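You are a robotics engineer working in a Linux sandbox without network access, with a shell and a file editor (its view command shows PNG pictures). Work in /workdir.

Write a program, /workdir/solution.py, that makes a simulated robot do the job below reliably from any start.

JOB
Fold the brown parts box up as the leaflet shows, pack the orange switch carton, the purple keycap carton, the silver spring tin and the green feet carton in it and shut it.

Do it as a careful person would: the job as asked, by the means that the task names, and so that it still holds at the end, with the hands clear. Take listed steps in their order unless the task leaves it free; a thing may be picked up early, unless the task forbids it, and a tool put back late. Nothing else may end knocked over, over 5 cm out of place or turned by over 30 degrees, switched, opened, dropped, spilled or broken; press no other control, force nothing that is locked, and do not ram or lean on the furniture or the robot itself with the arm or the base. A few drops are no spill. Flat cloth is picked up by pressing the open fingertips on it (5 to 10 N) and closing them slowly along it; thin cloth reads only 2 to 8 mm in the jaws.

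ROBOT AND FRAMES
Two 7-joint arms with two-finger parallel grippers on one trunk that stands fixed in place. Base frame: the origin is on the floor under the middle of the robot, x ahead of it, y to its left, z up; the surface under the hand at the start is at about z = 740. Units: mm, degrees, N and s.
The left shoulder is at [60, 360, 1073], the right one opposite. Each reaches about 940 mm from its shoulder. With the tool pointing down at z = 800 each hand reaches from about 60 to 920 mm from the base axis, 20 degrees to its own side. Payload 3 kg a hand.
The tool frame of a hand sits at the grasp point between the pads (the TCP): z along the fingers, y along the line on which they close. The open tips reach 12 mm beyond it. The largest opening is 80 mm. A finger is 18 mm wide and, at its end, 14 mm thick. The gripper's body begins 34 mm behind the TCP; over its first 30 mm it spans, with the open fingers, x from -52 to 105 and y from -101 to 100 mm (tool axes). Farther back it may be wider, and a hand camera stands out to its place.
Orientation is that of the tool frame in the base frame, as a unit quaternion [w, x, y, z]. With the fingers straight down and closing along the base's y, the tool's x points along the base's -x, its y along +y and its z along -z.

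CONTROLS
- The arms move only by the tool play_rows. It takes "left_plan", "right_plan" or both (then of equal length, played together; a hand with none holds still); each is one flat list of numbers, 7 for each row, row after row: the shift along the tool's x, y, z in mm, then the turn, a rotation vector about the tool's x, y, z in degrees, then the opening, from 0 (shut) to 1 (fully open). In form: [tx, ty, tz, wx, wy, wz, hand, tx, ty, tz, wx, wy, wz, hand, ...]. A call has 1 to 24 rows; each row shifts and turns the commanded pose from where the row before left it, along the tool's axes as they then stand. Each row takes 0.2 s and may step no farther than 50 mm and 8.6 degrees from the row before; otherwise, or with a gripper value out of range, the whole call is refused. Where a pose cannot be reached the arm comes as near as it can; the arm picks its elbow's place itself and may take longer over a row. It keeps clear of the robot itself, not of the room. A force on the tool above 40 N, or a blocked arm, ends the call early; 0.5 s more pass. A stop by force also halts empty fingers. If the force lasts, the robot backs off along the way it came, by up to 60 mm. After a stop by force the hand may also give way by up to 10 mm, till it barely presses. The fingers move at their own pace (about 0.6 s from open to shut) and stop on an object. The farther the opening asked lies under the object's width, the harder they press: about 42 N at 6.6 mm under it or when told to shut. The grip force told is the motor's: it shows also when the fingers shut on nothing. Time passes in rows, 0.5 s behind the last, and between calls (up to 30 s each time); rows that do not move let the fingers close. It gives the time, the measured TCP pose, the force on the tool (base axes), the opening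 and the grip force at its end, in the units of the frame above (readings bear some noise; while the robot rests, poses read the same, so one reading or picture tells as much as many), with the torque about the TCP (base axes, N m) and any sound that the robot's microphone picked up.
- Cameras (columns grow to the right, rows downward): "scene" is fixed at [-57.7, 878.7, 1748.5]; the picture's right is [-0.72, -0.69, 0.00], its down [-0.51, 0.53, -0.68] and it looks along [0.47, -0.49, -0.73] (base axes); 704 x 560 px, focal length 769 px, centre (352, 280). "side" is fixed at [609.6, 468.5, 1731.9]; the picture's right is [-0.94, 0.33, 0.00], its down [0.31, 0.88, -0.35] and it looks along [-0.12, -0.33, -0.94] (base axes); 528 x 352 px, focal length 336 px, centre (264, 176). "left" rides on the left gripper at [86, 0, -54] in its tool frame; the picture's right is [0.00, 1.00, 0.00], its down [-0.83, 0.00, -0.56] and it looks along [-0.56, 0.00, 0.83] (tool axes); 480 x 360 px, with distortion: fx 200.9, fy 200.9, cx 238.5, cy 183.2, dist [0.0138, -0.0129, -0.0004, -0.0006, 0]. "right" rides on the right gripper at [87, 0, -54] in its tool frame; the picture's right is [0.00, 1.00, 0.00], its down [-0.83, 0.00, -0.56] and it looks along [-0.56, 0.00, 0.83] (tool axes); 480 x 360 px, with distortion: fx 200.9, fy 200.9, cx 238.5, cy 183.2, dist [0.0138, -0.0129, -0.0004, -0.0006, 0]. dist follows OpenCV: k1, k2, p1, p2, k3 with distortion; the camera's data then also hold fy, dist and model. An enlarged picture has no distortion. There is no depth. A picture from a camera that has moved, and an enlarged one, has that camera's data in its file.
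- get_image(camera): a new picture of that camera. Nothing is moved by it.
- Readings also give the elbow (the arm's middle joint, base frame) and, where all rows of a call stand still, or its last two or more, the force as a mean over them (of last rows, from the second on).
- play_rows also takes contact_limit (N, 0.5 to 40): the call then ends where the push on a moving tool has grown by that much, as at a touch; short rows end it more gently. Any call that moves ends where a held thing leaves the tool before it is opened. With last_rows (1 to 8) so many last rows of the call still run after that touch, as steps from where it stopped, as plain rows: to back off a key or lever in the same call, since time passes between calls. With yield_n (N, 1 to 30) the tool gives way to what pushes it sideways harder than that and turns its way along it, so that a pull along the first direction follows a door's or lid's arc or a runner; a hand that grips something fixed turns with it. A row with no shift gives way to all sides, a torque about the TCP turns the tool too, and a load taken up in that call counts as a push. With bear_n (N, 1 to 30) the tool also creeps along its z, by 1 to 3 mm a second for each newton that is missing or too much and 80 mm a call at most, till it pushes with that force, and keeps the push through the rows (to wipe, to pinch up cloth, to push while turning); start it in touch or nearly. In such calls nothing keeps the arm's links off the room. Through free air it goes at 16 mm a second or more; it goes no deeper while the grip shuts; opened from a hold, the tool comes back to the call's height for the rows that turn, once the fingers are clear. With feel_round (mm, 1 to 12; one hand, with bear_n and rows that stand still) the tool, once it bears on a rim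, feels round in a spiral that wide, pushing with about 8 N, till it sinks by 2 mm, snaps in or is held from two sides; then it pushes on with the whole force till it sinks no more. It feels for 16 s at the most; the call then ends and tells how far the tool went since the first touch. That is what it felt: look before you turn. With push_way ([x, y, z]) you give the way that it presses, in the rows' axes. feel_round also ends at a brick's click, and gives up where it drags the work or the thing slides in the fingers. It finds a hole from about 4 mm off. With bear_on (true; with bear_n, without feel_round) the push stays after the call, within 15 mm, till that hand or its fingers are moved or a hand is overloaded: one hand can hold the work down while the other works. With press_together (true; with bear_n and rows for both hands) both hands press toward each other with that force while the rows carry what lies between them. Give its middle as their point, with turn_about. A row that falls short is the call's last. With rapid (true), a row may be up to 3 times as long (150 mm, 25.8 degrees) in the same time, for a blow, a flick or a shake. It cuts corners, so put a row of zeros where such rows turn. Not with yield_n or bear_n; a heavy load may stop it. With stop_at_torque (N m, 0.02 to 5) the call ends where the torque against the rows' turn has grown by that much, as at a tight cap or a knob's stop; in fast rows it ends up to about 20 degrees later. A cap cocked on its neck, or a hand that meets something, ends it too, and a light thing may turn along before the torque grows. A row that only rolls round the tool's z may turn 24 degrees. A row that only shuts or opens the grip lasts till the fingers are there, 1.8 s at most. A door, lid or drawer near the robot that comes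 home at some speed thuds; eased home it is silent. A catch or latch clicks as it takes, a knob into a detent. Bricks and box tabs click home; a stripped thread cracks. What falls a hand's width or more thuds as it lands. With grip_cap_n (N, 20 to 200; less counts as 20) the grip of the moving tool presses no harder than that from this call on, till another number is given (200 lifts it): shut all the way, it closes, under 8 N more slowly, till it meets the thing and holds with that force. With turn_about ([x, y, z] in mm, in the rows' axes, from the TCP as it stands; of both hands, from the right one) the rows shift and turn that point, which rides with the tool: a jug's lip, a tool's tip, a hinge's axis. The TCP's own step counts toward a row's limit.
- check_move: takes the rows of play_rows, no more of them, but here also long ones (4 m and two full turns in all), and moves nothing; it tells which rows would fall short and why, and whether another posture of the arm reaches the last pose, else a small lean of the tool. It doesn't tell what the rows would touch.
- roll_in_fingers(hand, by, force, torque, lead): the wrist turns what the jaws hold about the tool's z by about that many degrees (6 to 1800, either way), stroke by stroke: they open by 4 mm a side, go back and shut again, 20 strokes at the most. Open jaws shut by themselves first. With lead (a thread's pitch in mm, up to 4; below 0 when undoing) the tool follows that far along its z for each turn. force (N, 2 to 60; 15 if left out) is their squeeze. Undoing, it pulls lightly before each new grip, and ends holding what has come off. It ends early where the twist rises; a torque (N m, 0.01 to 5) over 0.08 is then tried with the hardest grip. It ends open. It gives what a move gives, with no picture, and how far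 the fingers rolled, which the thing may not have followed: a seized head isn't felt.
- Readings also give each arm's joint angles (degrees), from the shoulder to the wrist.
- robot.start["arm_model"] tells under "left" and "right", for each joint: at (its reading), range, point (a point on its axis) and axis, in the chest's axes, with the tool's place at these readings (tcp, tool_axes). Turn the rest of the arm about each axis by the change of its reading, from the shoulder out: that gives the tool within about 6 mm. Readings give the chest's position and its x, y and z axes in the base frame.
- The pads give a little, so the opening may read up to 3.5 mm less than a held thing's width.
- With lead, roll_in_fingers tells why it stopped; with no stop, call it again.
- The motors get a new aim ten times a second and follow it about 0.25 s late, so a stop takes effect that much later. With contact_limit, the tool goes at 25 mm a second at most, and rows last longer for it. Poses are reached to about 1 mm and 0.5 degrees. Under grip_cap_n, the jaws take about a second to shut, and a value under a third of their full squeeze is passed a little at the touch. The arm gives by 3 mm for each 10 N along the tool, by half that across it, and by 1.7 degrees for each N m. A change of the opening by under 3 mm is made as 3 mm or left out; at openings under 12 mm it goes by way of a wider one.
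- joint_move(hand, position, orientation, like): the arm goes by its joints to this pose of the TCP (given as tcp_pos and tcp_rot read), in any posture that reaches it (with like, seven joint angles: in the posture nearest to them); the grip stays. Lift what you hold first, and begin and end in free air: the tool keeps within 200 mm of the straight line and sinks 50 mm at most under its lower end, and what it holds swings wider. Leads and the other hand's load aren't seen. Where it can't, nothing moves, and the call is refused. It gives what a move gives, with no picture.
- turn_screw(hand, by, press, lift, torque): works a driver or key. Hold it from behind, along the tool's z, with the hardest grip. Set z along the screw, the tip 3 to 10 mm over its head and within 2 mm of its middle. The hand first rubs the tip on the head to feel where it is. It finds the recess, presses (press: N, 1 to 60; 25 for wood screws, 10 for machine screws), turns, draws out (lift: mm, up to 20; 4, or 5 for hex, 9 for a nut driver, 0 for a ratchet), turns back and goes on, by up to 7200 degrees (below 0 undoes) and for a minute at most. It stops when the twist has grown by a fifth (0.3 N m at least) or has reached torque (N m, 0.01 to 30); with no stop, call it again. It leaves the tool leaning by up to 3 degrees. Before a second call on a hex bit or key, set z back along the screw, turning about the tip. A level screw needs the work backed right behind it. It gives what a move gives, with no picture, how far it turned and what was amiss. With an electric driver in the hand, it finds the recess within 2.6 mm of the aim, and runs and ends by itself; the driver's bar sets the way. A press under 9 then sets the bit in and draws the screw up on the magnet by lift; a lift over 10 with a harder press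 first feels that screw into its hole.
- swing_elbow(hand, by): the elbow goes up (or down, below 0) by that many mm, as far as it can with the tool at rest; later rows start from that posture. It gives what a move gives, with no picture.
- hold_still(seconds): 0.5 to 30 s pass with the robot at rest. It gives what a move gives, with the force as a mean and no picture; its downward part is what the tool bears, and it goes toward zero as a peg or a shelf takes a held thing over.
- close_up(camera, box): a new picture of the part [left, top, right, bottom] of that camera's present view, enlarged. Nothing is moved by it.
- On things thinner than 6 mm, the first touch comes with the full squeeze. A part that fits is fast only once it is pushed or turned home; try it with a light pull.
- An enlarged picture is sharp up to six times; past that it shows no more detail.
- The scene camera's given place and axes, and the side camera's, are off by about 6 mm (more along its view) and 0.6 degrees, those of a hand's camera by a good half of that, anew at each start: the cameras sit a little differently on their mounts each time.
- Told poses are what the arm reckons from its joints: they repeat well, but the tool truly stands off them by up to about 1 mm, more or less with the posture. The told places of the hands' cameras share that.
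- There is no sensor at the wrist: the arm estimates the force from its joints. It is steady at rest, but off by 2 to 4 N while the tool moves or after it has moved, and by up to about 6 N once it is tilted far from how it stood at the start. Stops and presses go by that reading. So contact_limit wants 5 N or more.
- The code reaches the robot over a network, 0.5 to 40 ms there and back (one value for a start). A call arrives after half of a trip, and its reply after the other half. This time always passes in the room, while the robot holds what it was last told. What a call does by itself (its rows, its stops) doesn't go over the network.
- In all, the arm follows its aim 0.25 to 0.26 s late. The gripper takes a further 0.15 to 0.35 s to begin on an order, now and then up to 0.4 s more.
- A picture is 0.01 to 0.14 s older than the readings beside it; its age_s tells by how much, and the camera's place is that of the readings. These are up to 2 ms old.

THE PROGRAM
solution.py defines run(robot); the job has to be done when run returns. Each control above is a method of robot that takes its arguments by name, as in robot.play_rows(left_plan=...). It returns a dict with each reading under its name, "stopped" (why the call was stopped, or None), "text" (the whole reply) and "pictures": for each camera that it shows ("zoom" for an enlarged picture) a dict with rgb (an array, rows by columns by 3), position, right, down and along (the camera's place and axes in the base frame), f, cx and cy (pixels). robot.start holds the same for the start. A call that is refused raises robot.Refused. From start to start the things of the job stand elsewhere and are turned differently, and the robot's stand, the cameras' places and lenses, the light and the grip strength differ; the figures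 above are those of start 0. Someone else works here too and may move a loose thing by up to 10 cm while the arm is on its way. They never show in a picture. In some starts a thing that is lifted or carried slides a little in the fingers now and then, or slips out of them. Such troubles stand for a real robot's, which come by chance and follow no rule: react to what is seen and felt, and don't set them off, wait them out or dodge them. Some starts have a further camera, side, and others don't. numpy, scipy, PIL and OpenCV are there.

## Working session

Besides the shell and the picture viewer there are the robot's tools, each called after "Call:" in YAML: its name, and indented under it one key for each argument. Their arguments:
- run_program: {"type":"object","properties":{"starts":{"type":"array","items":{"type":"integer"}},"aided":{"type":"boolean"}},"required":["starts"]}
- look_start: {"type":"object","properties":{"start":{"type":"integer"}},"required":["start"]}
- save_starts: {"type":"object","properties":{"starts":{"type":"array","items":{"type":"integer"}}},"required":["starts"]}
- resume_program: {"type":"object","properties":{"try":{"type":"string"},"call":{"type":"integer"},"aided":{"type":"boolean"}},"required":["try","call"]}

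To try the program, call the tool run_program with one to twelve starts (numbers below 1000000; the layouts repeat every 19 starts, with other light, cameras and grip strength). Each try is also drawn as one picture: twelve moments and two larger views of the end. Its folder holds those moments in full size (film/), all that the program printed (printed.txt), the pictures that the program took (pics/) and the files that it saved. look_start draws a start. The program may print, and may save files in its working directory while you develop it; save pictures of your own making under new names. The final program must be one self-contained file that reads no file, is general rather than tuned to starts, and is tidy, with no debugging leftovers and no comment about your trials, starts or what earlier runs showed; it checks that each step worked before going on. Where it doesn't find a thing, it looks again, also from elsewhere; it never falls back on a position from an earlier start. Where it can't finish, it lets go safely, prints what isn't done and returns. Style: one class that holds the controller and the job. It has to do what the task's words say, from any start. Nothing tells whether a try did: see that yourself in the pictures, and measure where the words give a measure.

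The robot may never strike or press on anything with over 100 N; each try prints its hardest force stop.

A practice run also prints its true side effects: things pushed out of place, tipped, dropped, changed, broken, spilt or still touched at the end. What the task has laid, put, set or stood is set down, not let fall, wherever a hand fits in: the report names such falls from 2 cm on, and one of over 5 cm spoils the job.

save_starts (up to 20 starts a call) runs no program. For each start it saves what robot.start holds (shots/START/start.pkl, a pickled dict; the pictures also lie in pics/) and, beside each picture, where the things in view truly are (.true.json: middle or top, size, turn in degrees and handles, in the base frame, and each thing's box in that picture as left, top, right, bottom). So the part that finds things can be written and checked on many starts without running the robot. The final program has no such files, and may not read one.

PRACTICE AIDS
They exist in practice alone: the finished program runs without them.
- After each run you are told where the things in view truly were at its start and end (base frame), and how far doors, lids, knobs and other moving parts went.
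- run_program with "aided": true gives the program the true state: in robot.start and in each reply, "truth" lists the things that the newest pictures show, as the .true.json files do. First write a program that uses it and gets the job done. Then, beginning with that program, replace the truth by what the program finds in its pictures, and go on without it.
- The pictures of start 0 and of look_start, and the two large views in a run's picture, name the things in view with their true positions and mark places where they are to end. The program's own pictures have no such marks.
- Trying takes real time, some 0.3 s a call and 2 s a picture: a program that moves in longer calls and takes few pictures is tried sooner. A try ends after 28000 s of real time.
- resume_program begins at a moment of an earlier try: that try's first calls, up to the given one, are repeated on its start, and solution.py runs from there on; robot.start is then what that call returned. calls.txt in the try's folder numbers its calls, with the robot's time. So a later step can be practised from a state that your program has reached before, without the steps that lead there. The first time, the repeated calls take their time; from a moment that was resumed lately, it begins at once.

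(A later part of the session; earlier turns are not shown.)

```bash
cd /workdir; python3 tr.py 126_start3017 20 45 x | cut -c1-420; echo ......; python3 tr.py 126_start3017 95 118 x | cut -c1-520
```

```text
#20 settle joint_move
time: 26.8
left_tcp_pos: [468.3, 274.3, 970.1]
left_tcp_rot: [0.094, 0.701, 0.701, -0.092]
left_wrist_force: [-1.6, 0.3, 0.7]
left_ft_torque: [-0.2, -0.24, 0.12]
left_gripper_width: 80.1
left_grip_force: 0.1
left_joint angles: [19.6, -14.5, -12.0, 151.7, 18.1, 41.7, -95.6]
left_elbow: [65.0, 375.9, 1399.1]
right_tcp_pos: [468.2, -106.0, 969.9]
right_tcp_rot: [0.091, -0.701, 0.701, 0.093]
right_wrist_force: [0.5, 0.7, -1.1]
right_ft_torque: [0.39, -0.06, 0.01]
right_gripper_width: 80.1
right_grip_force: 0.0
right_joint angles: [40.8, -5.5, -11.3, 143.4, 20.5, 36.4, -76.4]
right_elbow: [109.1, -338.9, 1395.1]
chest position: [-0.1, -0.1, 1073.0]
chest axes: [[1.0, 0.0, 0.0001], [0.0, 1.0, 0.0], [-0.0001, 0.0, 1.0]]
#21 can_play check_move every row is in reach:
every row is in reach
#22 stand_aside l8 [-154 524 218] lag[-0.2 -0.3 0.5] w80.1 F[0 -1 -0]
time: 29.0
left_tcp_pos: [449.7, 589.8, 970.5]
left_tcp_rot: [0.095, 0.702, 0.7, -0.092]
left_wrist_force: [-0.1, -1.4, -0.3]
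left_ft_torque: [0.02, -0.17, 0.02]
left_gripper_width: 80.1
left_grip_force: 0.1
left_joint angles: [2.4, -4.5, -36.8, 137.7, 12.2, 55.0, -132.1]
left_elbow: [102.9, 408.2, 1392.9]
right_tcp_pos: [468.1, -106.2, 970.0]
right_tcp_rot: [0.091, -0.701, 0.702, 0.092]
right_wrist_force: [0.5, 0.4, -0.8]
right_ft_torque: [0.3, -0.1, 0.01]
right_gripper_width: 80.1
right_grip_force: 0.0
right_joint angles: [40.7, -5.5, -11.3, 143.5, 20.4, 36.3, -76.4]
right_elbow: [109.1, -338.9, 1395.1]
left joints allow a turn about the tool's z of: [130.0, -250.0]
chest position: [-0.1, -0.3, 1073.0]
chest axes: [[1.0, 0.0001, 0.0001], [-0.0001, 1.0, 0.0002], [-0.0001, -0.0002, 1.0]]
#23 hover r5 [195 -35 118] lag[-0.1 -0.5 0.8] w80.1 F[1 -0 0]
time: 30.5
left_tcp_pos: [449.7, 589.5, 970.1]
left_tcp_rot: [0.093, 0.702, 0.701, -0.091]
left_wrist_force: [-1.8, 0.3, 0.5]
left_ft_torque: [-0.05, -0.37, 0.14]
left_gripper_width: 80.1
left_grip_force: 0.0
left_joint angles: [2.4, -4.6, -36.7, 137.9, 12.0, 54.7, -131.8]
left_elbow: [102.9, 408.2, 1392.9]
right_tcp_pos: [633.9, -46.0, 870.8]
right_tcp_rot: [-0.001, -0.603, 0.798, 0.0]
right_wrist_force: [0.5, -0.6, 0.3]
right_ft_torque: [0.21, -0.16, -0.04]
right_gripper_width: 80.1
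right_grip_force: 0.2
right_joint angles: [44.5, 34.0, -17.4, 102.8, 13.7, 45.4, -54.0]
right_elbow: [249.9, -208.0, 1290.9]
right joints allow a turn about the tool's z of: [190.0, -190.0]
chest position: [-0.2, -0.1, 1073.0]
chest axes: [[1.0, 0.0001, 0.0002], [-0.0001, 1.0, 0.0], [-0.0002, 0.0, 1.0]]
#24 hover l13 [-62 1 104] lag[-0.7 -1 -0.5] w47.9 F[-1 -0 1]
time: 33.7
left_tcp_pos: [394.7, 62.7, 854.5]
left_tcp_rot: [0.144, 0.606, 0.775, -0.11]
left_wrist_force: [-1.4, 0.0, 0.7]
left_ft_torque: [-0.18, -0.29, 0.04]
left_gripper_width: 47.9
left_grip_force: 0.0
left_joint angles: [45.8, 7.7, 1.8, 150.1, 69.1, 10.1, -95.8]
left_elbow: [145.1, 269.0, 1374.9]
right_tcp_pos: [633.6, -46.3, 869.9]
right_tcp_rot: [0.001, -0.604, 0.797, 0.001]
right_wrist_force: [0.0, -0.7, -0.4]
right_ft_torque: [0.21, -0.18, -0.07]
right_gripper_width: 80.1
right_grip_force: 0.1
right_joint angles: [44.5, 33.9, -17.4, 103.1, 13.7, 45.0, -54.2]
right_elbow: [249.9, -208.0, 1290.9]
left joints allow a turn about the tool's z of: [110.0, -210.0]
chest position: [-0.0, -0.3, 1073.0]
chest axes: [[1.0, -0.0001, 0.0], [0.0001, 1.0, 0.0002], [0.0, -0.0002, 1.0]]
#27 pin l3 [-62 1 10] lag[-0.1 0.1 -0.1] w47.9 F[0 -0 1]
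time: 34.9
left_tcp_pos: [395.6, 63.6, 761.1]
left_tcp_rot: [0.145, 0.606, 0.775, -0.11]
left_wrist_force: [0.3, -0.3, 1.0]
left_ft_torque: [0.06, -0.03, 0.07]
left_gripper_width: 47.9
left_grip_force: 0.0
left_joint angles: [45.2, 25.9, 2.4, 137.9, 105.7, 9.0, -133.3]
left_elbow: [207.0, 206.9, 1321.1]
right_tcp_pos: [633.7, -45.8, 870.1]
right_tcp_rot: [0.001, -0.604, 0.797, 0.001]
right_wrist_force: [0.9, -0.6, -1.0]
right_ft_torque: [0.15, -0.11, -0.09]
right_gripper_width: 80.1
right_grip_force: 0.1
right_joint angles: [44.5, 33.9, -17.3, 103.1, 13.7, 45.0, -54.1]
right_elbow: [249.9, -208.0, 1290.9]
left joints allow a turn about the tool's z of: [80.0, -320.0]
chest position: [-0.1, -0.1, 1073.0]
chest axes: [[1.0, 0.0, 0.0001], [0.0, 1.0, 0.0], [-0.0001, 0.0, 1.0]]
#28 pin l5 [-62 1 6] lag[-0.1 -0.4 1.1] w47.9 F[-0 -1 3]
time: 36.4
left_tcp_pos: [395.4, 63.1, 757.8]
left_tcp_rot: [0.144, 0.606, 0.774, -0.112]
left_wrist_force: [-0.7, -0.7, 2.6]
left_ft_torque: [-0.15, -0.23, 0.19]
left_gripper_width: 47.9
left_grip_force: 0.0
left_joint angles: [45.3, 26.5, 2.3, 137.5, 106.3, 9.2, -133.9]
left_elbow: [209.1, 205.1, 1319.1]
right_tcp_pos: [633.8, -45.8, 870.0]
right_tcp_rot: [0.001, -0.604, 0.797, 0.001]
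right_wrist_force: [1.1, -0.6, -1.0]
right_ft_torque: [0.17, -0.08, -0.09]
right_gripper_width: 80.1
right_grip_force: 0.1
right_joint angles: [44.5, 33.9, -17.3, 103.1, 13.7, 45.0, -54.1]
right_elbow: [249.9, -208.0, 1290.9]
left joints allow a turn about the tool's z of: [80.0, -320.0]
chest position: [-0.0, -0.1, 1073.0]
chest axes: [[1.0, 0.0, 0.0], [0.0, 1.0, 0.0], [0.0, 0.0, 1.0]]
#29 pin l5 [-62 1 -3] lag[-0.2 -0.3 9.2] w47.9 F[-4 0 27]
time: 37.9
left_tcp_pos: [395.4, 63.2, 757.4]
left_tcp_rot: [0.144, 0.605, 0.775, -0.112]
left_wrist_force: [-4.1, 1.5, 26.7]
left_ft_torque: [-0.04, -0.03, 0.16]
left_gripper_width: 47.9
left_grip_force: 0.1
left_joint angles: [45.3, 26.6, 2.3, 137.5, 106.4, 9.3, -134.0]
left_elbow: [209.1, 205.1, 1319.1]
right_tcp_pos: [633.5, -45.9, 870.3]
right_tcp_rot: [0.001, -0.604, 0.797, 0.0]
right_wrist_force: [1.1, -0.7, -1.0]
right_ft_torque: [0.16, -0.1, -0.11]
right_gripper_width: 80.1
right_grip_force: 0.0
right_joint angles: [44.5, 33.9, -17.3, 103.1, 13.7, 45.0, -54.1]
right_elbow: [249.9, -208.0, 1290.9]
left joints allow a turn about the tool's z of: [80.0, -320.0]
chest position: [-0.4, -0.1, 1073.0]
chest axes: [[1.0, 0.0, 0.0004], [0.0, 1.0, 0.0], [-0.0004, 0.0, 1.0]]
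#30 pin l1 [-62 1 -3] lag[-0.2 -0.3 9.2] w47.9 F[-4 0 27]
time: 38.6
left_tcp_pos: [395.4, 63.2, 757.4]
left_tcp_rot: [0.144, 0.605, 0.775, -0.112]
left_wrist_force: [-4.1, 1.2, 26.8]
left_mean force: [-4.11, 1.25, 26.85]
left_ft_torque: [-0.04, -0.03, 0.2]
left_gripper_width: 47.9
left_grip_force: 0.0
left_joint angles: [45.2, 26.6, 2.3, 137.5, 106.4, 9.3, -134.0]
left_elbow: [209.1, 205.1, 1319.1]
right_tcp_pos: [633.5, -45.9, 870.3]
right_tcp_rot: [0.001, -0.604, 0.797, 0.0]
right_wrist_force: [1.0, -0.6, -1.0]
right_mean force: [1.06, -0.63, -1.0]
right_ft_torque: [0.16, -0.12, -0.09]
right_gripper_width: 80.1
right_grip_force: 0.2
right_joint angles: [44.5, 33.9, -17.3, 103.1, 13.7, 45.0, -54.1]
right_elbow: [249.9, -208.0, 1290.9]
left joints allow a turn about the tool's z of: [80.0, -320.0]
chest position: [-0.4, -0.1, 1073.0]
chest axes: [[1.0, 0.0, 0.0004], [0.0, 1.0, 0.0], [-0.0004, 0.0, 1.0]]
#31 hover r2 [151 -35 76] lag[-0.2 -0.4 0.7] w80.1 F[1 -0 -0]
time: 40.0
left_tcp_pos: [395.4, 63.2, 757.4]
left_tcp_rot: [0.144, 0.605, 0.775, -0.112]
left_wrist_force: [-4.0, 1.1, 26.8]
left_ft_torque: [-0.03, -0.01, 0.2]
left_gripper_width: 47.9
left_grip_force: 0.1
left_joint angles: [45.2, 26.6, 2.3, 137.5, 106.4, 9.3, -134.0]
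left_elbow: [209.1, 205.1, 1319.1]
right_tcp_pos: [591.8, -34.0, 828.7]
right_tcp_rot: [-0.013, -0.604, 0.797, 0.014]
right_wrist_force: [1.1, -0.7, -0.5]
right_ft_torque: [0.15, -0.25, -0.17]
right_gripper_width: 80.1
right_grip_force: 0.0
right_joint angles: [57.9, 37.5, -28.2, 108.0, 27.4, 43.0, -60.7]
right_elbow: [226.1, -169.1, 1279.9]
right joints allow a turn about the tool's z of: [40.0, 0.0]
chest position: [-0.4, -0.1, 1073.0]
chest axes: [[1.0, 0.0, 0.0004], [0.0, 1.0, 0.0001], [-0.0004, -0.0001, 1.0]]
#32 lift_edge r3 [112 -35 7] lag[38.8 -0.6 69.2] w80.1 F[2 -0 -1] right hand out of reach, approached as far as the arm can:row 1 (row 1: the arm would meet the other arm; short by 36.0 mm and 0
time: 40.7
left_tcp_pos: [395.4, 63.2, 757.4]
left_tcp_rot: [0.144, 0.605, 0.775, -0.112]
left_wrist_force: [-4.0, 1.2, 26.7]
left_ft_torque: [-0.05, -0.03, 0.18]
left_gripper_width: 47.9
left_grip_force: 0.1
left_joint angles: [45.2, 26.6, 2.3, 137.5, 106.4, 9.3, -134.0]
left_elbow: [209.1, 205.1, 1319.1]
right_tcp_pos: [591.7, -34.2, 827.9]
right_tcp_rot: [-0.014, -0.604, 0.797, 0.015]
right_wrist_force: [1.4, -0.8, -0.8]
right_ft_torque: [0.17, -0.24, -0.13]
right_gripper_width: 80.1
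right_grip_force: 0.1
right_joint angles: [57.8, 37.5, -28.1, 107.9, 27.4, 43.1, -60.7]
right_elbow: [226.0, -168.9, 1279.1]
right hand out of reach, approached as far as the arm can: row 1 (row 1: the arm would meet the other arm; short by 36.0 mm and 0.0 degrees)
right joints allow a turn about the tool's z of: [40.0, 0.0]
chest position: [-0.4, -0.1, 1073.0]
chest axes: [[1.0, 0.0, 0.0004], [0.0, 1.0, 0.0], [-0.0004, 0.0, 1.0]]
#33 let_go l1 [-62 1 -3] lag[-0.8 0.1 9.7] w80.1 F[-2 -0 1]
time: 42.8
left_tcp_pos: [394.9, 63.8, 757.9]
left_tcp_rot: [0.143, 0.606, 0.775, -0.111]
left_wrist_force: [-1.7, 0.4, 1.3]
left_mean force: [-1.3, 0.24, 1.56]
left_ft_torque: [-0.07, -0.24, 0.12]
left_gripper_width: 80.1
left_grip_force: 0.1
left_joint angles: [45.3, 26.4, 2.3, 137.7, 106.2, 9.2, -133.8]
left_elbow: [208.0, 205.0, 1318.8]
right_tcp_pos: [591.9, -34.1, 827.9]
right_tcp_rot: [-0.014, -0.604, 0.797, 0.015]
right_wrist_force: [1.9, -1.5, -1.3]
right_mean force: [1.92, -1.52, -1.3]
right_ft_torque: [0.22, -0.15, -0.1]
right_gripper_width: 80.1
right_grip_force: 0.1
right_joint angles: [57.8, 37.5, -28.1, 108.0, 27.4, 43.1, -60.7]
right_elbow: [226.0, -168.9, 1279.1]
left joints allow a turn about the tool's z of: [80.0, -20.0]
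chest position: [-0.0, -0.1, 1073.0]
chest axes: [[1.0, 0.0, 0.0], [0.0, 1.0, 0.0], [0.0, 0.0, 1.0]]
#34 let_go l2 [-62 1 12] lag[-0.3 -0.5 0.2] w80.1 F[-1 -1 0]
time: 44.0
left_tcp_pos: [395.2, 63.1, 763.4]
left_tcp_rot: [0.143, 0.606, 0.775, -0.111]
left_wrist_force: [-1.3, -0.9, 0.4]
left_ft_torque: [0.0, -0.14, -0.02]
left_gripper_width: 80.1
left_grip_force: 0.0
left_joint angles: [45.1, 25.4, 2.7, 138.3, 104.5, 8.9, -132.0]
left_elbow: [206.0, 208.1, 1322.9]
right_tcp_pos: [591.9, -34.1, 827.8]
right_tcp_rot: [-0.014, -0.604, 0.797, 0.015]
right_wrist_force: [2.0, -1.5, -1.3]
right_ft_torque: [0.23, -0.13, -0.08]
right_gripper_width: 80.1
right_grip_force: 0.1
right_joint angles: [57.8, 37.5, -28.1, 108.0, 27.4, 43.1, -60.7]
right_elbow: [226.0, -168.9, 1279.1]
left joints allow a turn about the tool's z of: [80.0, -30.0]
chest position: [-0.0, -0.1, 1073.0]
chest axes: [[1.0, 0.0, 0.0], [0.0, 1.0, 0.0], [0.0, 0.0, 1.0]]
#35 let_go l7 [-62 1 82] lag[-0.1 -0.4 -0.2] w80.1 F[-1 -1 -0]
time: 45.9
left_tcp_pos: [395.4, 63.1, 833.0]
left_tcp_rot: [0.143, 0.606, 0.775, -0.111]
left_wrist_force: [-1.0, -0.7, -0.4]
left_ft_torque: [0.08, -0.14, 0.05]
left_gripper_width: 80.1
left_grip_force: 0.2
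left_joint angles: [45.3, 12.0, 2.7, 147.5, 78.2, 9.3, -104.8]
left_elbow: [160.0, 253.1, 1364.9]
right_tcp_pos: [591.9, -34.2, 827.8]
right_tcp_rot: [-0.014, -0.604, 0.797, 0.015]
right_wrist_force: [2.1, -1.5, -1.7]
right_ft_torque: [0.23, -0.07, -0.15]
right_gripper_width: 80.1
right_grip_force: 0.1
right_joint angles: [57.8, 37.5, -28.1, 108.0, 27.4, 43.1, -60.7]
right_elbow: [226.0, -168.9, 1279.1]
left joints allow a turn about the tool's z of: [100.0, -220.0]
chest position: [-0.0, -0.2, 1073.0]
chest axes: [[1.0, 0.0, 0.0], [0.0, 1.0, 0.0001], [0.0, -0.0001, 1.0]]
#36 let_go r1 [151 -36 76] lag[0.2 0.2 0] w80.1 F[2 -1 -2]
time: 46.6
left_tcp_pos: [395.5, 63.2, 832.9]
left_tcp_rot: [0.143, 0.606, 0.775, -0.111]
left_wrist_force: [-1.1, -0.7, -0.3]
left_mean force: [-1.0, -0.74, -0.34]
left_ft_torque: [0.06, -0.16, 0.05]
left_gripper_width: 80.1
left_grip_force: 0.0
left_joint angles: [45.3, 12.1, 2.7, 147.4, 78.4, 9.3, -104.9]
left_elbow: [160.0, 253.1, 1364.9]
right_tcp_pos: [591.9, -34.1, 827.9]
right_tcp_rot: [-0.014, -0.604, 0.797, 0.015]
right_wrist_force: [2.1, -1.3, -1.6]
right_mean force: [2.04, -1.36, -1.63]
right_ft_torque: [0.21, -0.06, -0.14]
right_gripper_width: 80.1
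right_grip_force: 0.1
right_joint angles: [57.8, 37.5, -28.1, 108.0, 27.4, 43.1, -60.7]
right_elbow: [226.0, -168.9, 1279.1]
right joints allow a turn about the tool's z of: [100.0, -200.0]
chest position: [-0.0, -0.1, 1073.0]
chest axes: [[1.0, 0.0, 0.0], [0.0, 1.0, 0.0], [0.0, 0.0, 1.0]]
#37 let_go r2 [151 -36 91] lag[0 0.2 0.2] w80.1 F[2 0 -2]
time: 47.5
left_tcp_pos: [395.5, 63.2, 832.9]
left_tcp_rot: [0.143, 0.606, 0.775, -0.111]
left_wrist_force: [-0.9, -0.7, -0.2]
left_ft_torque: [0.08, -0.12, 0.05]
left_gripper_width: 80.1
left_grip_force: 0.0
left_joint angles: [45.3, 12.1, 2.7, 147.4, 78.4, 9.3, -104.9]
left_elbow: [160.0, 253.1, 1364.9]
right_tcp_pos: [591.8, -34.0, 843.1]
right_tcp_rot: [-0.014, -0.604, 0.797, 0.015]
right_wrist_force: [1.6, -0.1, -1.7]
right_ft_torque: [0.15, 0.01, -0.29]
right_gripper_width: 80.1
right_grip_force: 0.0
right_joint angles: [58.2, 35.7, -28.7, 108.3, 26.2, 44.3, -60.0]
right_elbow: [221.9, -173.8, 1287.1]
right joints allow a turn about the tool's z of: [120.0, -200.0]
chest position: [-0.0, -0.1, 1073.0]
chest axes: [[1.0, 0.0, 0.0], [0.0, 1.0, 0.0], [0.0, 0.0, 1.0]]
#38 let_go r7 [151 -36 161] lag[0.2 0.6 0.2] w80.1 F[1 -0 -3]
time: 49.4
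left_tcp_pos: [395.5, 63.1, 832.9]
left_tcp_rot: [0.143, 0.606, 0.775, -0.111]
left_wrist_force: [-0.9, -0.7, -0.4]
left_ft_torque: [0.08, -0.12, 0.05]
left_gripper_width: 80.1
left_grip_force: 0.0
left_joint angles: [45.3, 12.1, 2.7, 147.4, 78.4, 9.3, -104.9]
left_elbow: [160.0, 253.1, 1364.9]
right_tcp_pos: [592.0, -33.7, 913.1]
right_tcp_rot: [-0.014, -0.604, 0.797, 0.015]
right_wrist_force: [0.5, -0.2, -3.2]
right_ft_torque: [0.29, 0.12, -0.08]
right_gripper_width: 80.1
right_grip_force: 0.0
right_joint angles: [59.9, 28.4, -31.3, 108.1, 20.6, 50.9, -56.4]
right_elbow: [203.2, -198.0, 1318.1]
right joints allow a turn about the tool's z of: [190.0, -160.0]
chest position: [-0.0, -0.1, 1073.0]
chest axes: [[1.0, 0.0, 0.0], [0.0, 1.0, 0.0], [0.0, 0.0, 1.0]]
#39 look l7 [-51 225 218] lag[-0.9 0.3 -0.7] w80.1 F[-1 -1 -1] r7 [51 -135 218] lag[0.1 0 -0.2] w80.1 F[1 1 -0]
time: 51.5
left_tcp_pos: [467.4, 275.0, 969.3]
left_tcp_rot: [0.094, 0.701, 0.701, -0.093]
left_wrist_force: [-1.4, -0.2, -0.7]
left_ft_torque: [-0.14, -0.23, 0.11]
left_gripper_width: 80.1
left_grip_force: 0.1
left_joint angles: [24.2, -14.8, -16.8, 151.9, 16.4, 41.4, -94.4]
left_elbow: [66.1, 384.0, 1399.0]
right_tcp_pos: [468.3, -105.6, 969.8]
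right_tcp_rot: [0.092, -0.7, 0.701, 0.094]
right_wrist_force: [0.9, 1.0, -0.3]
right_ft_torque: [0.08, -0.19, 0.05]
right_gripper_width: 80.1
right_grip_force: 0.0
right_joint angles: [59.6, -6.4, -30.3, 143.8, 17.3, 35.5, -74.2]
right_elbow: [113.9, -349.8, 1395.0]
left joints allow a turn about the tool's z of: [170.0, -220.0]
right joints allow a turn about the tool's z of: [190.0, -190.0]
chest position: [-0.1, 0.0, 1073.0]
chest axes: [[1.0, 0.0001, 0.0], [-0.0001, 1.0, -0.0001], [0.0, 0.0001, 1.0]]
#42 settle joint_move
< truncated lines 368-420 >
...]
right_gripper_width: 80.1
right_grip_force: 0.0
right_joint angles: [17.6, -5.4, 11.9, 143.2, 24.1, 37.1, -79.1]
right_elbow: [103.0, -328.0, 1395.0]
chest position: [0.1, -0.1, 1073.0]
chest axes: [[1.0, 0.0, -0.0001], [0.0, 1.0, 0.0], [0.0001, 0.0, 1.0]]
#45 settle joint_move
time: 58.6
left_tcp_pos: [468.3, 274.4, 970.2]
left_tcp_rot: [0.093, 0.7, 0.702, -0.093]
left_wrist_force: [-0.9, -0.8, 0.1]
left_ft_torque: [0.02, -0.27, 0.01]
left_gripper_width: 80.1
left_grip_force: 0.1
left_joint angles: [20.1, -14.4, -12.5, 151.5, 18.0, 42.0, -95.4]
left_elbow: [64.8, 377.0, 1398.8]
right_tcp_pos: [468.6, -105.7, 969.9]
right_tcp_rot: [0.092, -0.701, 0.701, 0.093]
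right_wrist_force: [-1.1, 0.0, -0.7]
right_ft_torque: [0.18, -0.11, -0.01]
right_gripper_width: 80.1
right_grip_force: 0.0
right_joint angles: [44.9, -5.6, -15.5, 143.5, 20.0, 36.2, -76.2]
right_elbow: [110.0, -342.1, 1395.1]
chest position: [-0.0, -0.1, 1073.0]
chest axes: [[1.0, 0.0, 0.0], [0.0, 1.0, 0.0], [0.0, 0.0, 1.0]]
......
#95 pinch l3 [-100 -0 26] lag[0.5 -0.8 0.3] w47.9 F[-1 -0 -1]
time: 148.1
left_tcp_pos: [356.8, 66.2, 778.3]
left_tcp_rot: [0.064, 0.792, 0.606, 0.046]
left_wrist_force: [-1.4, 0.1, -0.6]
left_ft_torque: [-0.02, -0.18, 0.07]
left_gripper_width: 47.9
left_grip_force: 0.1
left_joint angles: [22.3, 20.7, 12.4, 148.2, -67.6, 7.6, -4.7]
left_elbow: [225.8, 271.9, 1340.0]
right_tcp_pos: [449.8, -149.8, 970.0]
right_tcp_rot: [0.092, -0.7, 0.702, 0.093]
right_wrist_force: [-0.4, 0.5, -0.3]
right_ft_torque: [0.26, 0.02, -0.04]
right_gripper_width: 80.1
right_grip_force: 0.0
right_joint angles: [17.0, -11.3, 8.7, 149.4, 25.5, 38.0, -84.0]
right_elbow: [74.1, -343.0, 1398.9]
left joints allow a turn about the tool's z of: [210.0, -230.0]
chest position: [-0.3, -0.1, 1073.1]
chest axes: [[1.0, 0.0, 0.0001], [0.0, 1.0, 0.0], [-0.0001, 0.0, 1.0]]
#96 pinch l1 [-100 -0 26] lag[0.3 -0.1 0.2] w2.6 F[-1 -1 -1]
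time: 149.6
left_tcp_pos: [356.8, 66.9, 778.2]
left_tcp_rot: [0.064, 0.792, 0.605, 0.046]
left_wrist_force: [-1.5, -0.6, -0.8]
left_mean force: [-1.43, -0.45, -0.75]
left_ft_torque: [0.1, -0.29, -0.03]
left_gripper_width: 2.6
left_grip_force: 41.2
left_joint angles: [22.4, 20.7, 12.3, 148.3, -67.8, 7.5, -4.6]
left_elbow: [225.8, 273.0, 1340.0]
right_tcp_pos: [449.9, -149.8, 969.9]
right_tcp_rot: [0.092, -0.701, 0.701, 0.094]
right_wrist_force: [-0.3, 0.5, 0.0]
right_mean force: [-0.32, 0.5, 0.02]
right_ft_torque: [0.26, 0.0, -0.05]
right_gripper_width: 80.1
right_grip_force: 0.1
right_joint angles: [17.0, -11.3, 8.6, 149.4, 25.5, 38.0, -84.1]
right_elbow: [74.1, -343.0, 1398.9]
left joints allow a turn about the tool's z of: [210.0, -230.0]
chest position: [-0.1, -0.1, 1073.1]
chest axes: [[1.0, 0.0, 0.0], [0.0, 1.0, 0.0], [0.0, 0.0, 1.0]]
#97 slide l24 [-77 180 29] lag[-0.1 -0.6 0.3] w2.6 F[-1 -1 -2]
time: 154.9
left_tcp_pos: [428.3, 234.5, 781.3]
left_tcp_rot: [0.078, 0.973, 0.216, 0.016]
left_wrist_force: [-1.1, -0.3, -1.7]
left_ft_torque: [-0.18, -0.15, 0.09]
left_gripper_width: 2.6
left_grip_force: 41.8
left_joint angles: [-30.3, 23.2, 32.5, 154.0, -58.1, 4.6, -97.4]
left_elbow: [245.2, 416.9, 1336.1]
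right_tcp_pos: [450.0, -149.9, 969.9]
right_tcp_rot: [0.092, -0.701, 0.701, 0.094]
right_wrist_force: [1.4, 0.1, -1.1]
right_ft_torque: [0.31, 0.22, 0.02]
right_gripper_width: 80.1
right_grip_force: 0.1
right_joint angles: [17.0, -11.3, 8.6, 149.4, 25.5, 38.0, -84.1]
right_elbow: [74.1, -343.0, 1398.9]
left joints allow a turn about the tool's z of: [120.0, -310.0]
chest position: [-0.1, -0.2, 1073.1]
chest axes: [[1.0, 0.0, 0.0], [0.0, 1.0, 0.0001], [0.0, -0.0001, 1.0]]
#98 slide l10 [-36 260 29] lag[-0.3 0.3 0.5] w2.6 F[-1 0 -1]
time: 157.4
left_tcp_pos: [489.8, 302.7, 781.5]
left_tcp_rot: [0.079, 0.997, 0.003, 0.001]
left_wrist_force: [-0.8, 0.5, -0.8]
left_ft_torque: [-0.21, -0.16, 0.15]
left_gripper_width: 2.6
left_grip_force: 41.1
left_joint angles: [-54.6, 33.7, 48.3, 144.9, -51.3, 20.1, -141.0]
left_elbow: [237.9, 505.0, 1305.0]
right_tcp_pos: [450.0, -149.9, 969.9]
right_tcp_rot: [0.092, -0.7, 0.702, 0.093]
right_wrist_force: [1.2, 0.1, -1.4]
right_ft_torque: [0.28, 0.08, -0.02]
right_gripper_width: 80.1
right_grip_force: 0.1
right_joint angles: [17.0, -11.3, 8.6, 149.4, 25.5, 38.0, -84.1]
right_elbow: [74.1, -343.0, 1398.9]
left joints allow a turn about the tool's z of: [80.0, -330.0]
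chest position: [-0.1, -0.2, 1073.1]
chest axes: [[1.0, 0.0, 0.0], [0.0, 1.0, 0.0001], [0.0, -0.0001, 1.0]]
#99 unpinch l1 [-100 0 26] lag[-0 -0.3 0.4] w2.6 F[0 -1 1]
time: 158.1
left_tcp_pos: [489.7, 302.4, 778.4]
left_tcp_rot: [0.079, 0.997, 0.003, 0.0]
left_wrist_force: [-1.4, -0.2, 0.8]
left_ft_torque: [-0.07, -0.22, 0.16]
left_gripper_width: 2.6
left_grip_force: 41.2
left_joint angles: [-54.0, 34.1, 47.6, 144.6, -51.8, 20.0, -140.7]
left_elbow: [241.1, 504.9, 1302.9]
right_tcp_pos: [450.0, -149.9, 969.9]
right_tcp_rot: [0.092, -0.701, 0.701, 0.094]
right_wrist_force: [1.1, 0.0, -1.3]
right_ft_torque: [0.25, 0.04, -0.01]
right_gripper_width: 80.1
right_grip_force: 0.1
right_joint angles: [17.0, -11.3, 8.6, 149.4, 25.5, 38.0, -84.1]
right_elbow: [74.1, -343.0, 1398.9]
left joints allow a turn about the tool's z of: [80.0, -330.0]
chest position: [-0.1, -0.1, 1073.1]
chest axes: [[1.0, 0.0, 0.0], [0.0, 1.0, 0.0], [0.0, 0.0, 1.0]]
#100 unpinch l1 [-100 0 26] lag[-0 -0.3 0.4] w39.6 F[0 -1 1]
time: 159.2
left_tcp_pos: [489.7, 302.4, 778.4]
left_tcp_rot: [0.079, 0.997, -0.001, 0.0]
left_wrist_force: [-1.1, -0.1, 0.8]
left_mean force: [-1.34, -0.05, 1.08]
left_ft_torque: [0.0, -0.3, 0.05]
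left_gripper_width: 39.6
left_grip_force: 0.1
left_joint angles: [-54.1, 34.2, 47.7, 144.6, -51.8, 20.1, -141.2]
left_elbow: [241.1, 504.9, 1302.9]
right_tcp_pos: [450.0, -149.8, 969.9]
right_tcp_rot: [0.092, -0.701, 0.701, 0.094]
right_wrist_force: [1.1, 0.1, -1.3]
right_mean force: [1.08, 0.04, -1.3]
right_ft_torque: [0.26, 0.06, -0.01]
right_gripper_width: 80.1
right_grip_force: 0.1
right_joint angles: [17.0, -11.3, 8.6, 149.4, 25.5, 38.0, -84.1]
right_elbow: [74.1, -343.0, 1398.9]
left joints allow a turn about the tool's z of: [80.0, -330.0]
chest position: [-0.1, -0.1, 1073.1]
chest axes: [[1.0, 0.0, 0.0], [0.0, 1.0, 0.0], [0.0, 0.0, 1.0]]
#101 unpinch l1 [-107 0 66] lag[0 -0.6 -0.8] w39.6 F[-2 -1 0]
time: 159.9
left_tcp_pos: [489.4, 308.7, 816.7]
left_tcp_rot: [0.079, 0.997, -0.001, 0.001]
left_wrist_force: [-1.4, 1.8, 0.1]
left_ft_torque: [-0.33, -0.3, -0.04]
left_gripper_width: 39.6
left_grip_force: 0.1
left_joint angles: [-64.5, 29.8, 59.2, 147.4, -43.9, 23.9, -147.3]
left_elbow: [207.0, 504.0, 1325.9]
right_tcp_pos: [450.2, -150.0, 969.8]
right_tcp_rot: [0.092, -0.701, 0.701, 0.094]
right_wrist_force: [0.1, 1.0, -0.4]
right_ft_torque: [0.17, -0.11, 0.06]
right_gripper_width: 80.1
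right_grip_force: 0.2
right_joint angles: [17.0, -11.3, 8.6, 149.4, 25.5, 38.0, -84.1]
right_elbow: [74.1, -343.0, 1398.9]
left joints allow a turn about the tool's z of: [80.0, -320.0]
chest position: [0.1, 0.1, 1073.1]
chest axes: [[1.0, -0.0001, -0.0002], [0.0001, 1.0, -0.0002], [0.0002, 0.0002, 1.0]]
#102 rise l1 [-107 0 76] lag[-0.4 -0.1 -0.1] w39.6 F[-1 -1 -0]
time: 160.7
left_tcp_pos: [489.9, 309.1, 827.9]
left_tcp_rot: [0.079, 0.997, -0.001, 0.0]
left_wrist_force: [-0.8, 0.6, -0.4]
left_ft_torque: [-0.13, -0.3, 0.05]
left_gripper_width: 39.6
left_grip_force: 0.1
left_joint angles: [-67.7, 28.9, 62.9, 147.8, -41.7, 25.2, -148.8]
left_elbow: [198.2, 504.0, 1332.1]
right_tcp_pos: [450.1, -149.8, 969.9]
right_tcp_rot: [0.092, -0.701, 0.701, 0.094]
right_wrist_force: [0.3, 1.0, -0.6]
right_ft_torque: [0.16, -0.06, 0.01]
right_gripper_width: 80.1
right_grip_force: 0.1
right_joint angles: [17.0, -11.3, 8.6, 149.4, 25.5, 38.0, -84.1]
right_elbow: [74.1, -343.0, 1398.9]
left joints allow a turn about the tool's z of: [80.0, -310.0]
chest position: [0.0, -0.1, 1073.1]
chest axes: [[1.0, 0.0, -0.0001], [0.0, 1.0, 0.0], [0.0001, 0.0, 1.0]]
#103 look l13 [-187 45 218] lag[-0 -0.8 0.4] w79.6 F[-0 -2 -1] r13 [187 45 218] lag[-0 -0.1 -0.4] w80.1 F[1 -1 -1]
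time: 163.8
left_tcp_pos: [534.2, 390.0, 970.4]
left_tcp_rot: [0.092, 0.7, 0.702, -0.092]
left_wrist_force: [-1.6, 0.2, -0.9]
left_ft_torque: [-0.12, -0.36, 0.01]
left_gripper_width: 79.6
left_grip_force: 0.1
left_joint angles: [-108.0, 16.5, 100.7, 138.7, -1.9, 46.2, -95.2]
left_elbow: [114.0, 455.8, 1379.9]
right_tcp_pos: [534.9, 10.0, 969.6]
right_tcp_rot: [0.092, -0.701, 0.701, 0.094]
right_wrist_force: [-0.9, -1.4, -0.8]
right_ft_torque: [0.31, -0.27, 0.03]
right_gripper_width: 80.1
right_grip_force: 0.0
right_joint angles: [22.4, 12.9, 13.8, 120.8, 14.9, 38.8, -65.3]
right_elbow: [190.1, -285.1, 1363.1]
left joints allow a turn about the tool's z of: [150.0, -220.0]
right joints allow a turn about the tool's z of: [190.0, -150.0]
chest position: [-0.2, 0.0, 1073.1]
chest axes: [[1.0, 0.0, 0.0001], [0.0, 1.0, -0.0001], [-0.0001, 0.0001, 1.0]]
#106 settle joint_move
time: 167.4
left_tcp_pos: [535.1, 389.6, 969.7]
left_tcp_rot: [0.093, 0.7, 0.702, -0.093]
left_wrist_force: [-1.2, 0.8, -0.5]
left_ft_torque: [-0.11, -0.26, 0.01]
left_gripper_width: 79.6
left_grip_force: 0.0
left_joint angles: [-11.9, -2.7, 4.3, 137.9, 20.4, 48.6, -111.5]
left_elbow: [126.9, 368.0, 1392.9]
right_tcp_pos: [535.1, 10.0, 969.6]
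right_tcp_rot: [0.092, -0.701, 0.701, 0.094]
right_wrist_force: [0.4, -0.8, -0.6]
right_ft_torque: [0.22, -0.11, 0.15]
right_gripper_width: 80.1
right_grip_force: 0.1
right_joint angles: [22.4, 12.9, 13.8, 120.8, 14.9, 38.8, -65.3]
right_elbow: [190.1, -285.1, 1363.1]
chest position: [-0.1, -0.1, 1073.1]
chest axes: [[1.0, 0.0, 0.0], [0.0, 1.0, 0.0], [0.0, 0.0, 1.0]]
#107 settle joint_move
time: 168.4
left_tcp_pos: [535.0, 389.9, 969.5]
left_tcp_rot: [0.093, 0.7, 0.702, -0.093]
left_wrist_force: [-0.8, 0.1, -0.4]
left_ft_torque: [-0.2, -0.13, 0.07]
left_gripper_width: 79.6
left_grip_force: 0.0
left_joint angles: [-11.9, -2.7, 4.3, 137.9, 20.4, 48.6, -111.5]
left_elbow: [126.9, 368.0, 1392.9]
right_tcp_pos: [535.2, 9.8, 969.6]
right_tcp_rot: [0.092, -0.7, 0.701, 0.095]
right_wrist_force: [-0.2, -0.7, -2.5]
right_ft_torque: [0.17, -0.22, 0.12]
right_gripper_width: 80.1
right_grip_force: 0.1
right_joint angles: [31.4, 12.6, 4.6, 120.6, 18.0, 39.4, -67.4]
right_elbow: [184.1, -277.0, 1363.0]
chest position: [-0.1, -0.2, 1073.1]
chest axes: [[1.0, 0.0, 0.0], [0.0, 1.0, 0.0001], [0.0, -0.0001, 1.0]]
#108 settle joint_move
time: 169.8
left_tcp_pos: [534.9, 389.8, 969.8]
left_tcp_rot: [0.093, 0.7, 0.702, -0.093]
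left_wrist_force: [-1.0, -0.1, -0.3]
left_ft_torque: [-0.08, -0.14, 0.18]
left_gripper_width: 79.6
left_grip_force: 0.1
left_joint angles: [2.8, -2.8, -10.4, 138.0, 19.5, 48.5, -110.8]
left_elbow: [125.8, 372.0, 1393.0]
right_tcp_pos: [535.0, 9.9, 969.6]
right_tcp_rot: [0.092, -0.7, 0.702, 0.093]
right_wrist_force: [-0.6, -0.1, -2.1]
right_ft_torque: [0.23, -0.34, 0.08]
right_gripper_width: 80.1
right_grip_force: 0.1
right_joint angles: [31.4, 12.6, 4.6, 120.6, 18.0, 39.3, -67.4]
right_elbow: [184.1, -276.9, 1363.9]
chest position: [-0.1, -0.2, 1073.1]
chest axes: [[1.0, 0.0, 0.0], [0.0, 1.0, 0.0001], [0.0, -0.0001, 1.0]]
#109 settle joint_move
time: 171.7
left_tcp_pos: [535.0, 389.8, 969.8]
left_tcp_rot: [0.093, 0.7, 0.702, -0.093]
left_wrist_force: [-1.4, 0.2, -1.1]
left_ft_torque: [-0.14, -0.23, 0.19]
left_gripper_width: 79.6
left_grip_force: 0.0
left_joint angles: [2.8, -2.8, -10.4, 138.0, 19.5, 48.5, -110.8]
left_elbow: [125.8, 372.0, 1393.0]
right_tcp_pos: [534.9, 10.0, 969.8]
right_tcp_rot: [-0.09, 0.703, -0.7, -0.093]
right_wrist_force: [-0.6, 0.1, -0.3]
right_ft_torque: [0.19, -0.27, -0.12]
right_gripper_width: 80.1
right_grip_force: 0.1
right_joint angles: [-12.1, 18.8, 49.4, 120.9, -3.2, 38.2, -53.2]
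right_elbow: [222.9, -330.8, 1355.0]
chest position: [-0.1, -0.1, 1073.1]
chest axes: [[1.0, 0.0, 0.0], [0.0, 1.0, -0.0001], [0.0, 0.0001, 1.0]]
#110 can_play check_move
right hand would fall short: row 12, 13, 14, 15, 16 (row 12: the arm would meet the other arm; short by 10.0 mm and 48.0 degrees; another posture of the arm reaches the last pose)
#111 can_play check_move
right hand would fall short: row 9, 10, 11 (row 9: the arm would meet the other arm; short by 6.0 mm and 0.0 degrees; another posture of the arm reaches the last pose)
#112 can_play check_move
left hand would fall short: row 10 (row 10: the arm would meet the other arm; short by 81.0 mm and 4.0 degrees; no clear posture reaches the last pose from here; it does with the tool turned by [-11.0, -10.0, -3.0] degrees about the base axes)
right hand would fall short: row 4, 5, 6, 7, 8, 9, 10 (row 4: the arm would meet the other arm; short by 158.0 mm and 64.0 degrees; another posture of the arm reaches the last pose)
#113 can_play check_move
left hand would fall short: row 10 (row 10: the arm would meet the other arm; short by 81.0 mm and 4.0 degrees; no clear posture reaches the last pose from here; it does with the tool turned by [-11.0, -10.0, -3.0] degrees about the base axes)
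right hand would fall short: row 4, 5, 6, 7, 8, 9, 10 (row 4: the arm would meet the other arm; short by 158.0 mm and 64.0 degrees; another posture of the arm reaches the last pose)
#114 let_go l1 [-187 44 218] lag[0.2 0 -0.1] w79.6 F[-0 -1 -1]
time: 172.5
left_tcp_pos: [535.0, 389.8, 969.9]
left_tcp_rot: [0.093, 0.7, 0.702, -0.093]
left_wrist_force: [-1.4, 0.2, -1.2]
left_mean force: [-1.51, 0.19, -1.07]
left_ft_torque: [-0.13, -0.24, 0.17]
left_gripper_width: 79.6
left_grip_force: 0.1
left_joint angles: [2.8, -2.8, -10.4, 138.0, 19.5, 48.5, -110.8]
left_elbow: [125.8, 372.0, 1393.0]
right_tcp_pos: [534.9, 10.0, 969.8]
right_tcp_rot: [-0.09, 0.703, -0.7, -0.093]
right_wrist_force: [-0.7, 0.0, -0.5]
right_mean force: [-0.68, 0.0, -0.5]
right_ft_torque: [0.17, -0.25, -0.1]
right_gripper_width: 80.1
right_grip_force: 0.0
right_joint angles: [-12.0, 18.8, 49.4, 120.9, -3.1, 38.3, -53.3]
right_elbow: [222.9, -330.8, 1355.0]
left joints allow a turn about the tool's z of: [90.0, -230.0]
chest position: [-0.1, -0.1, 1073.1]
chest axes: [[1.0, 0.0, 0.0], [0.0, 1.0, 0.0], [0.0, 0.0, 1.0]]
#115 let_go r1 [186 47 218] lag[0 -0.1 -0.2] w80.1 F[0 -1 -0]
time: 173.2
left_tcp_pos: [535.0, 389.8, 969.9]
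left_tcp_rot: [0.093, 0.7, 0.702, -0.093]
left_wrist_force: [-1.5, 0.3, -1.0]
left_mean force: [-1.5, 0.19, -1.09]
left_ft_torque: [-0.13, -0.24, 0.17]
left_gripper_width: 79.6
left_grip_force: 0.1
left_joint angles: [2.8, -2.8, -10.4, 138.0, 19.5, 48.5, -110.8]
left_elbow: [125.8, 372.0, 1393.0]
right_tcp_pos: [534.9, 10.0, 969.8]
right_tcp_rot: [-0.09, 0.703, -0.7, -0.093]
right_wrist_force: [-0.7, 0.0, -0.5]
right_mean force: [-0.67, -0.01, -0.5]
right_ft_torque: [0.2, -0.27, -0.11]
right_gripper_width: 80.1
right_grip_force: 0.1
right_joint angles: [-12.0, 18.8, 49.3, 120.9, -3.1, 38.3, -53.3]
right_elbow: [222.9, -330.8, 1355.0]
right joints allow a turn about the tool's z of: [180.0, -190.0]
chest position: [-0.1, -0.1, 1073.1]
chest axes: [[1.0, 0.0, 0.0], [0.0, 1.0, 0.0], [0.0, 0.0, 1.0]]
```

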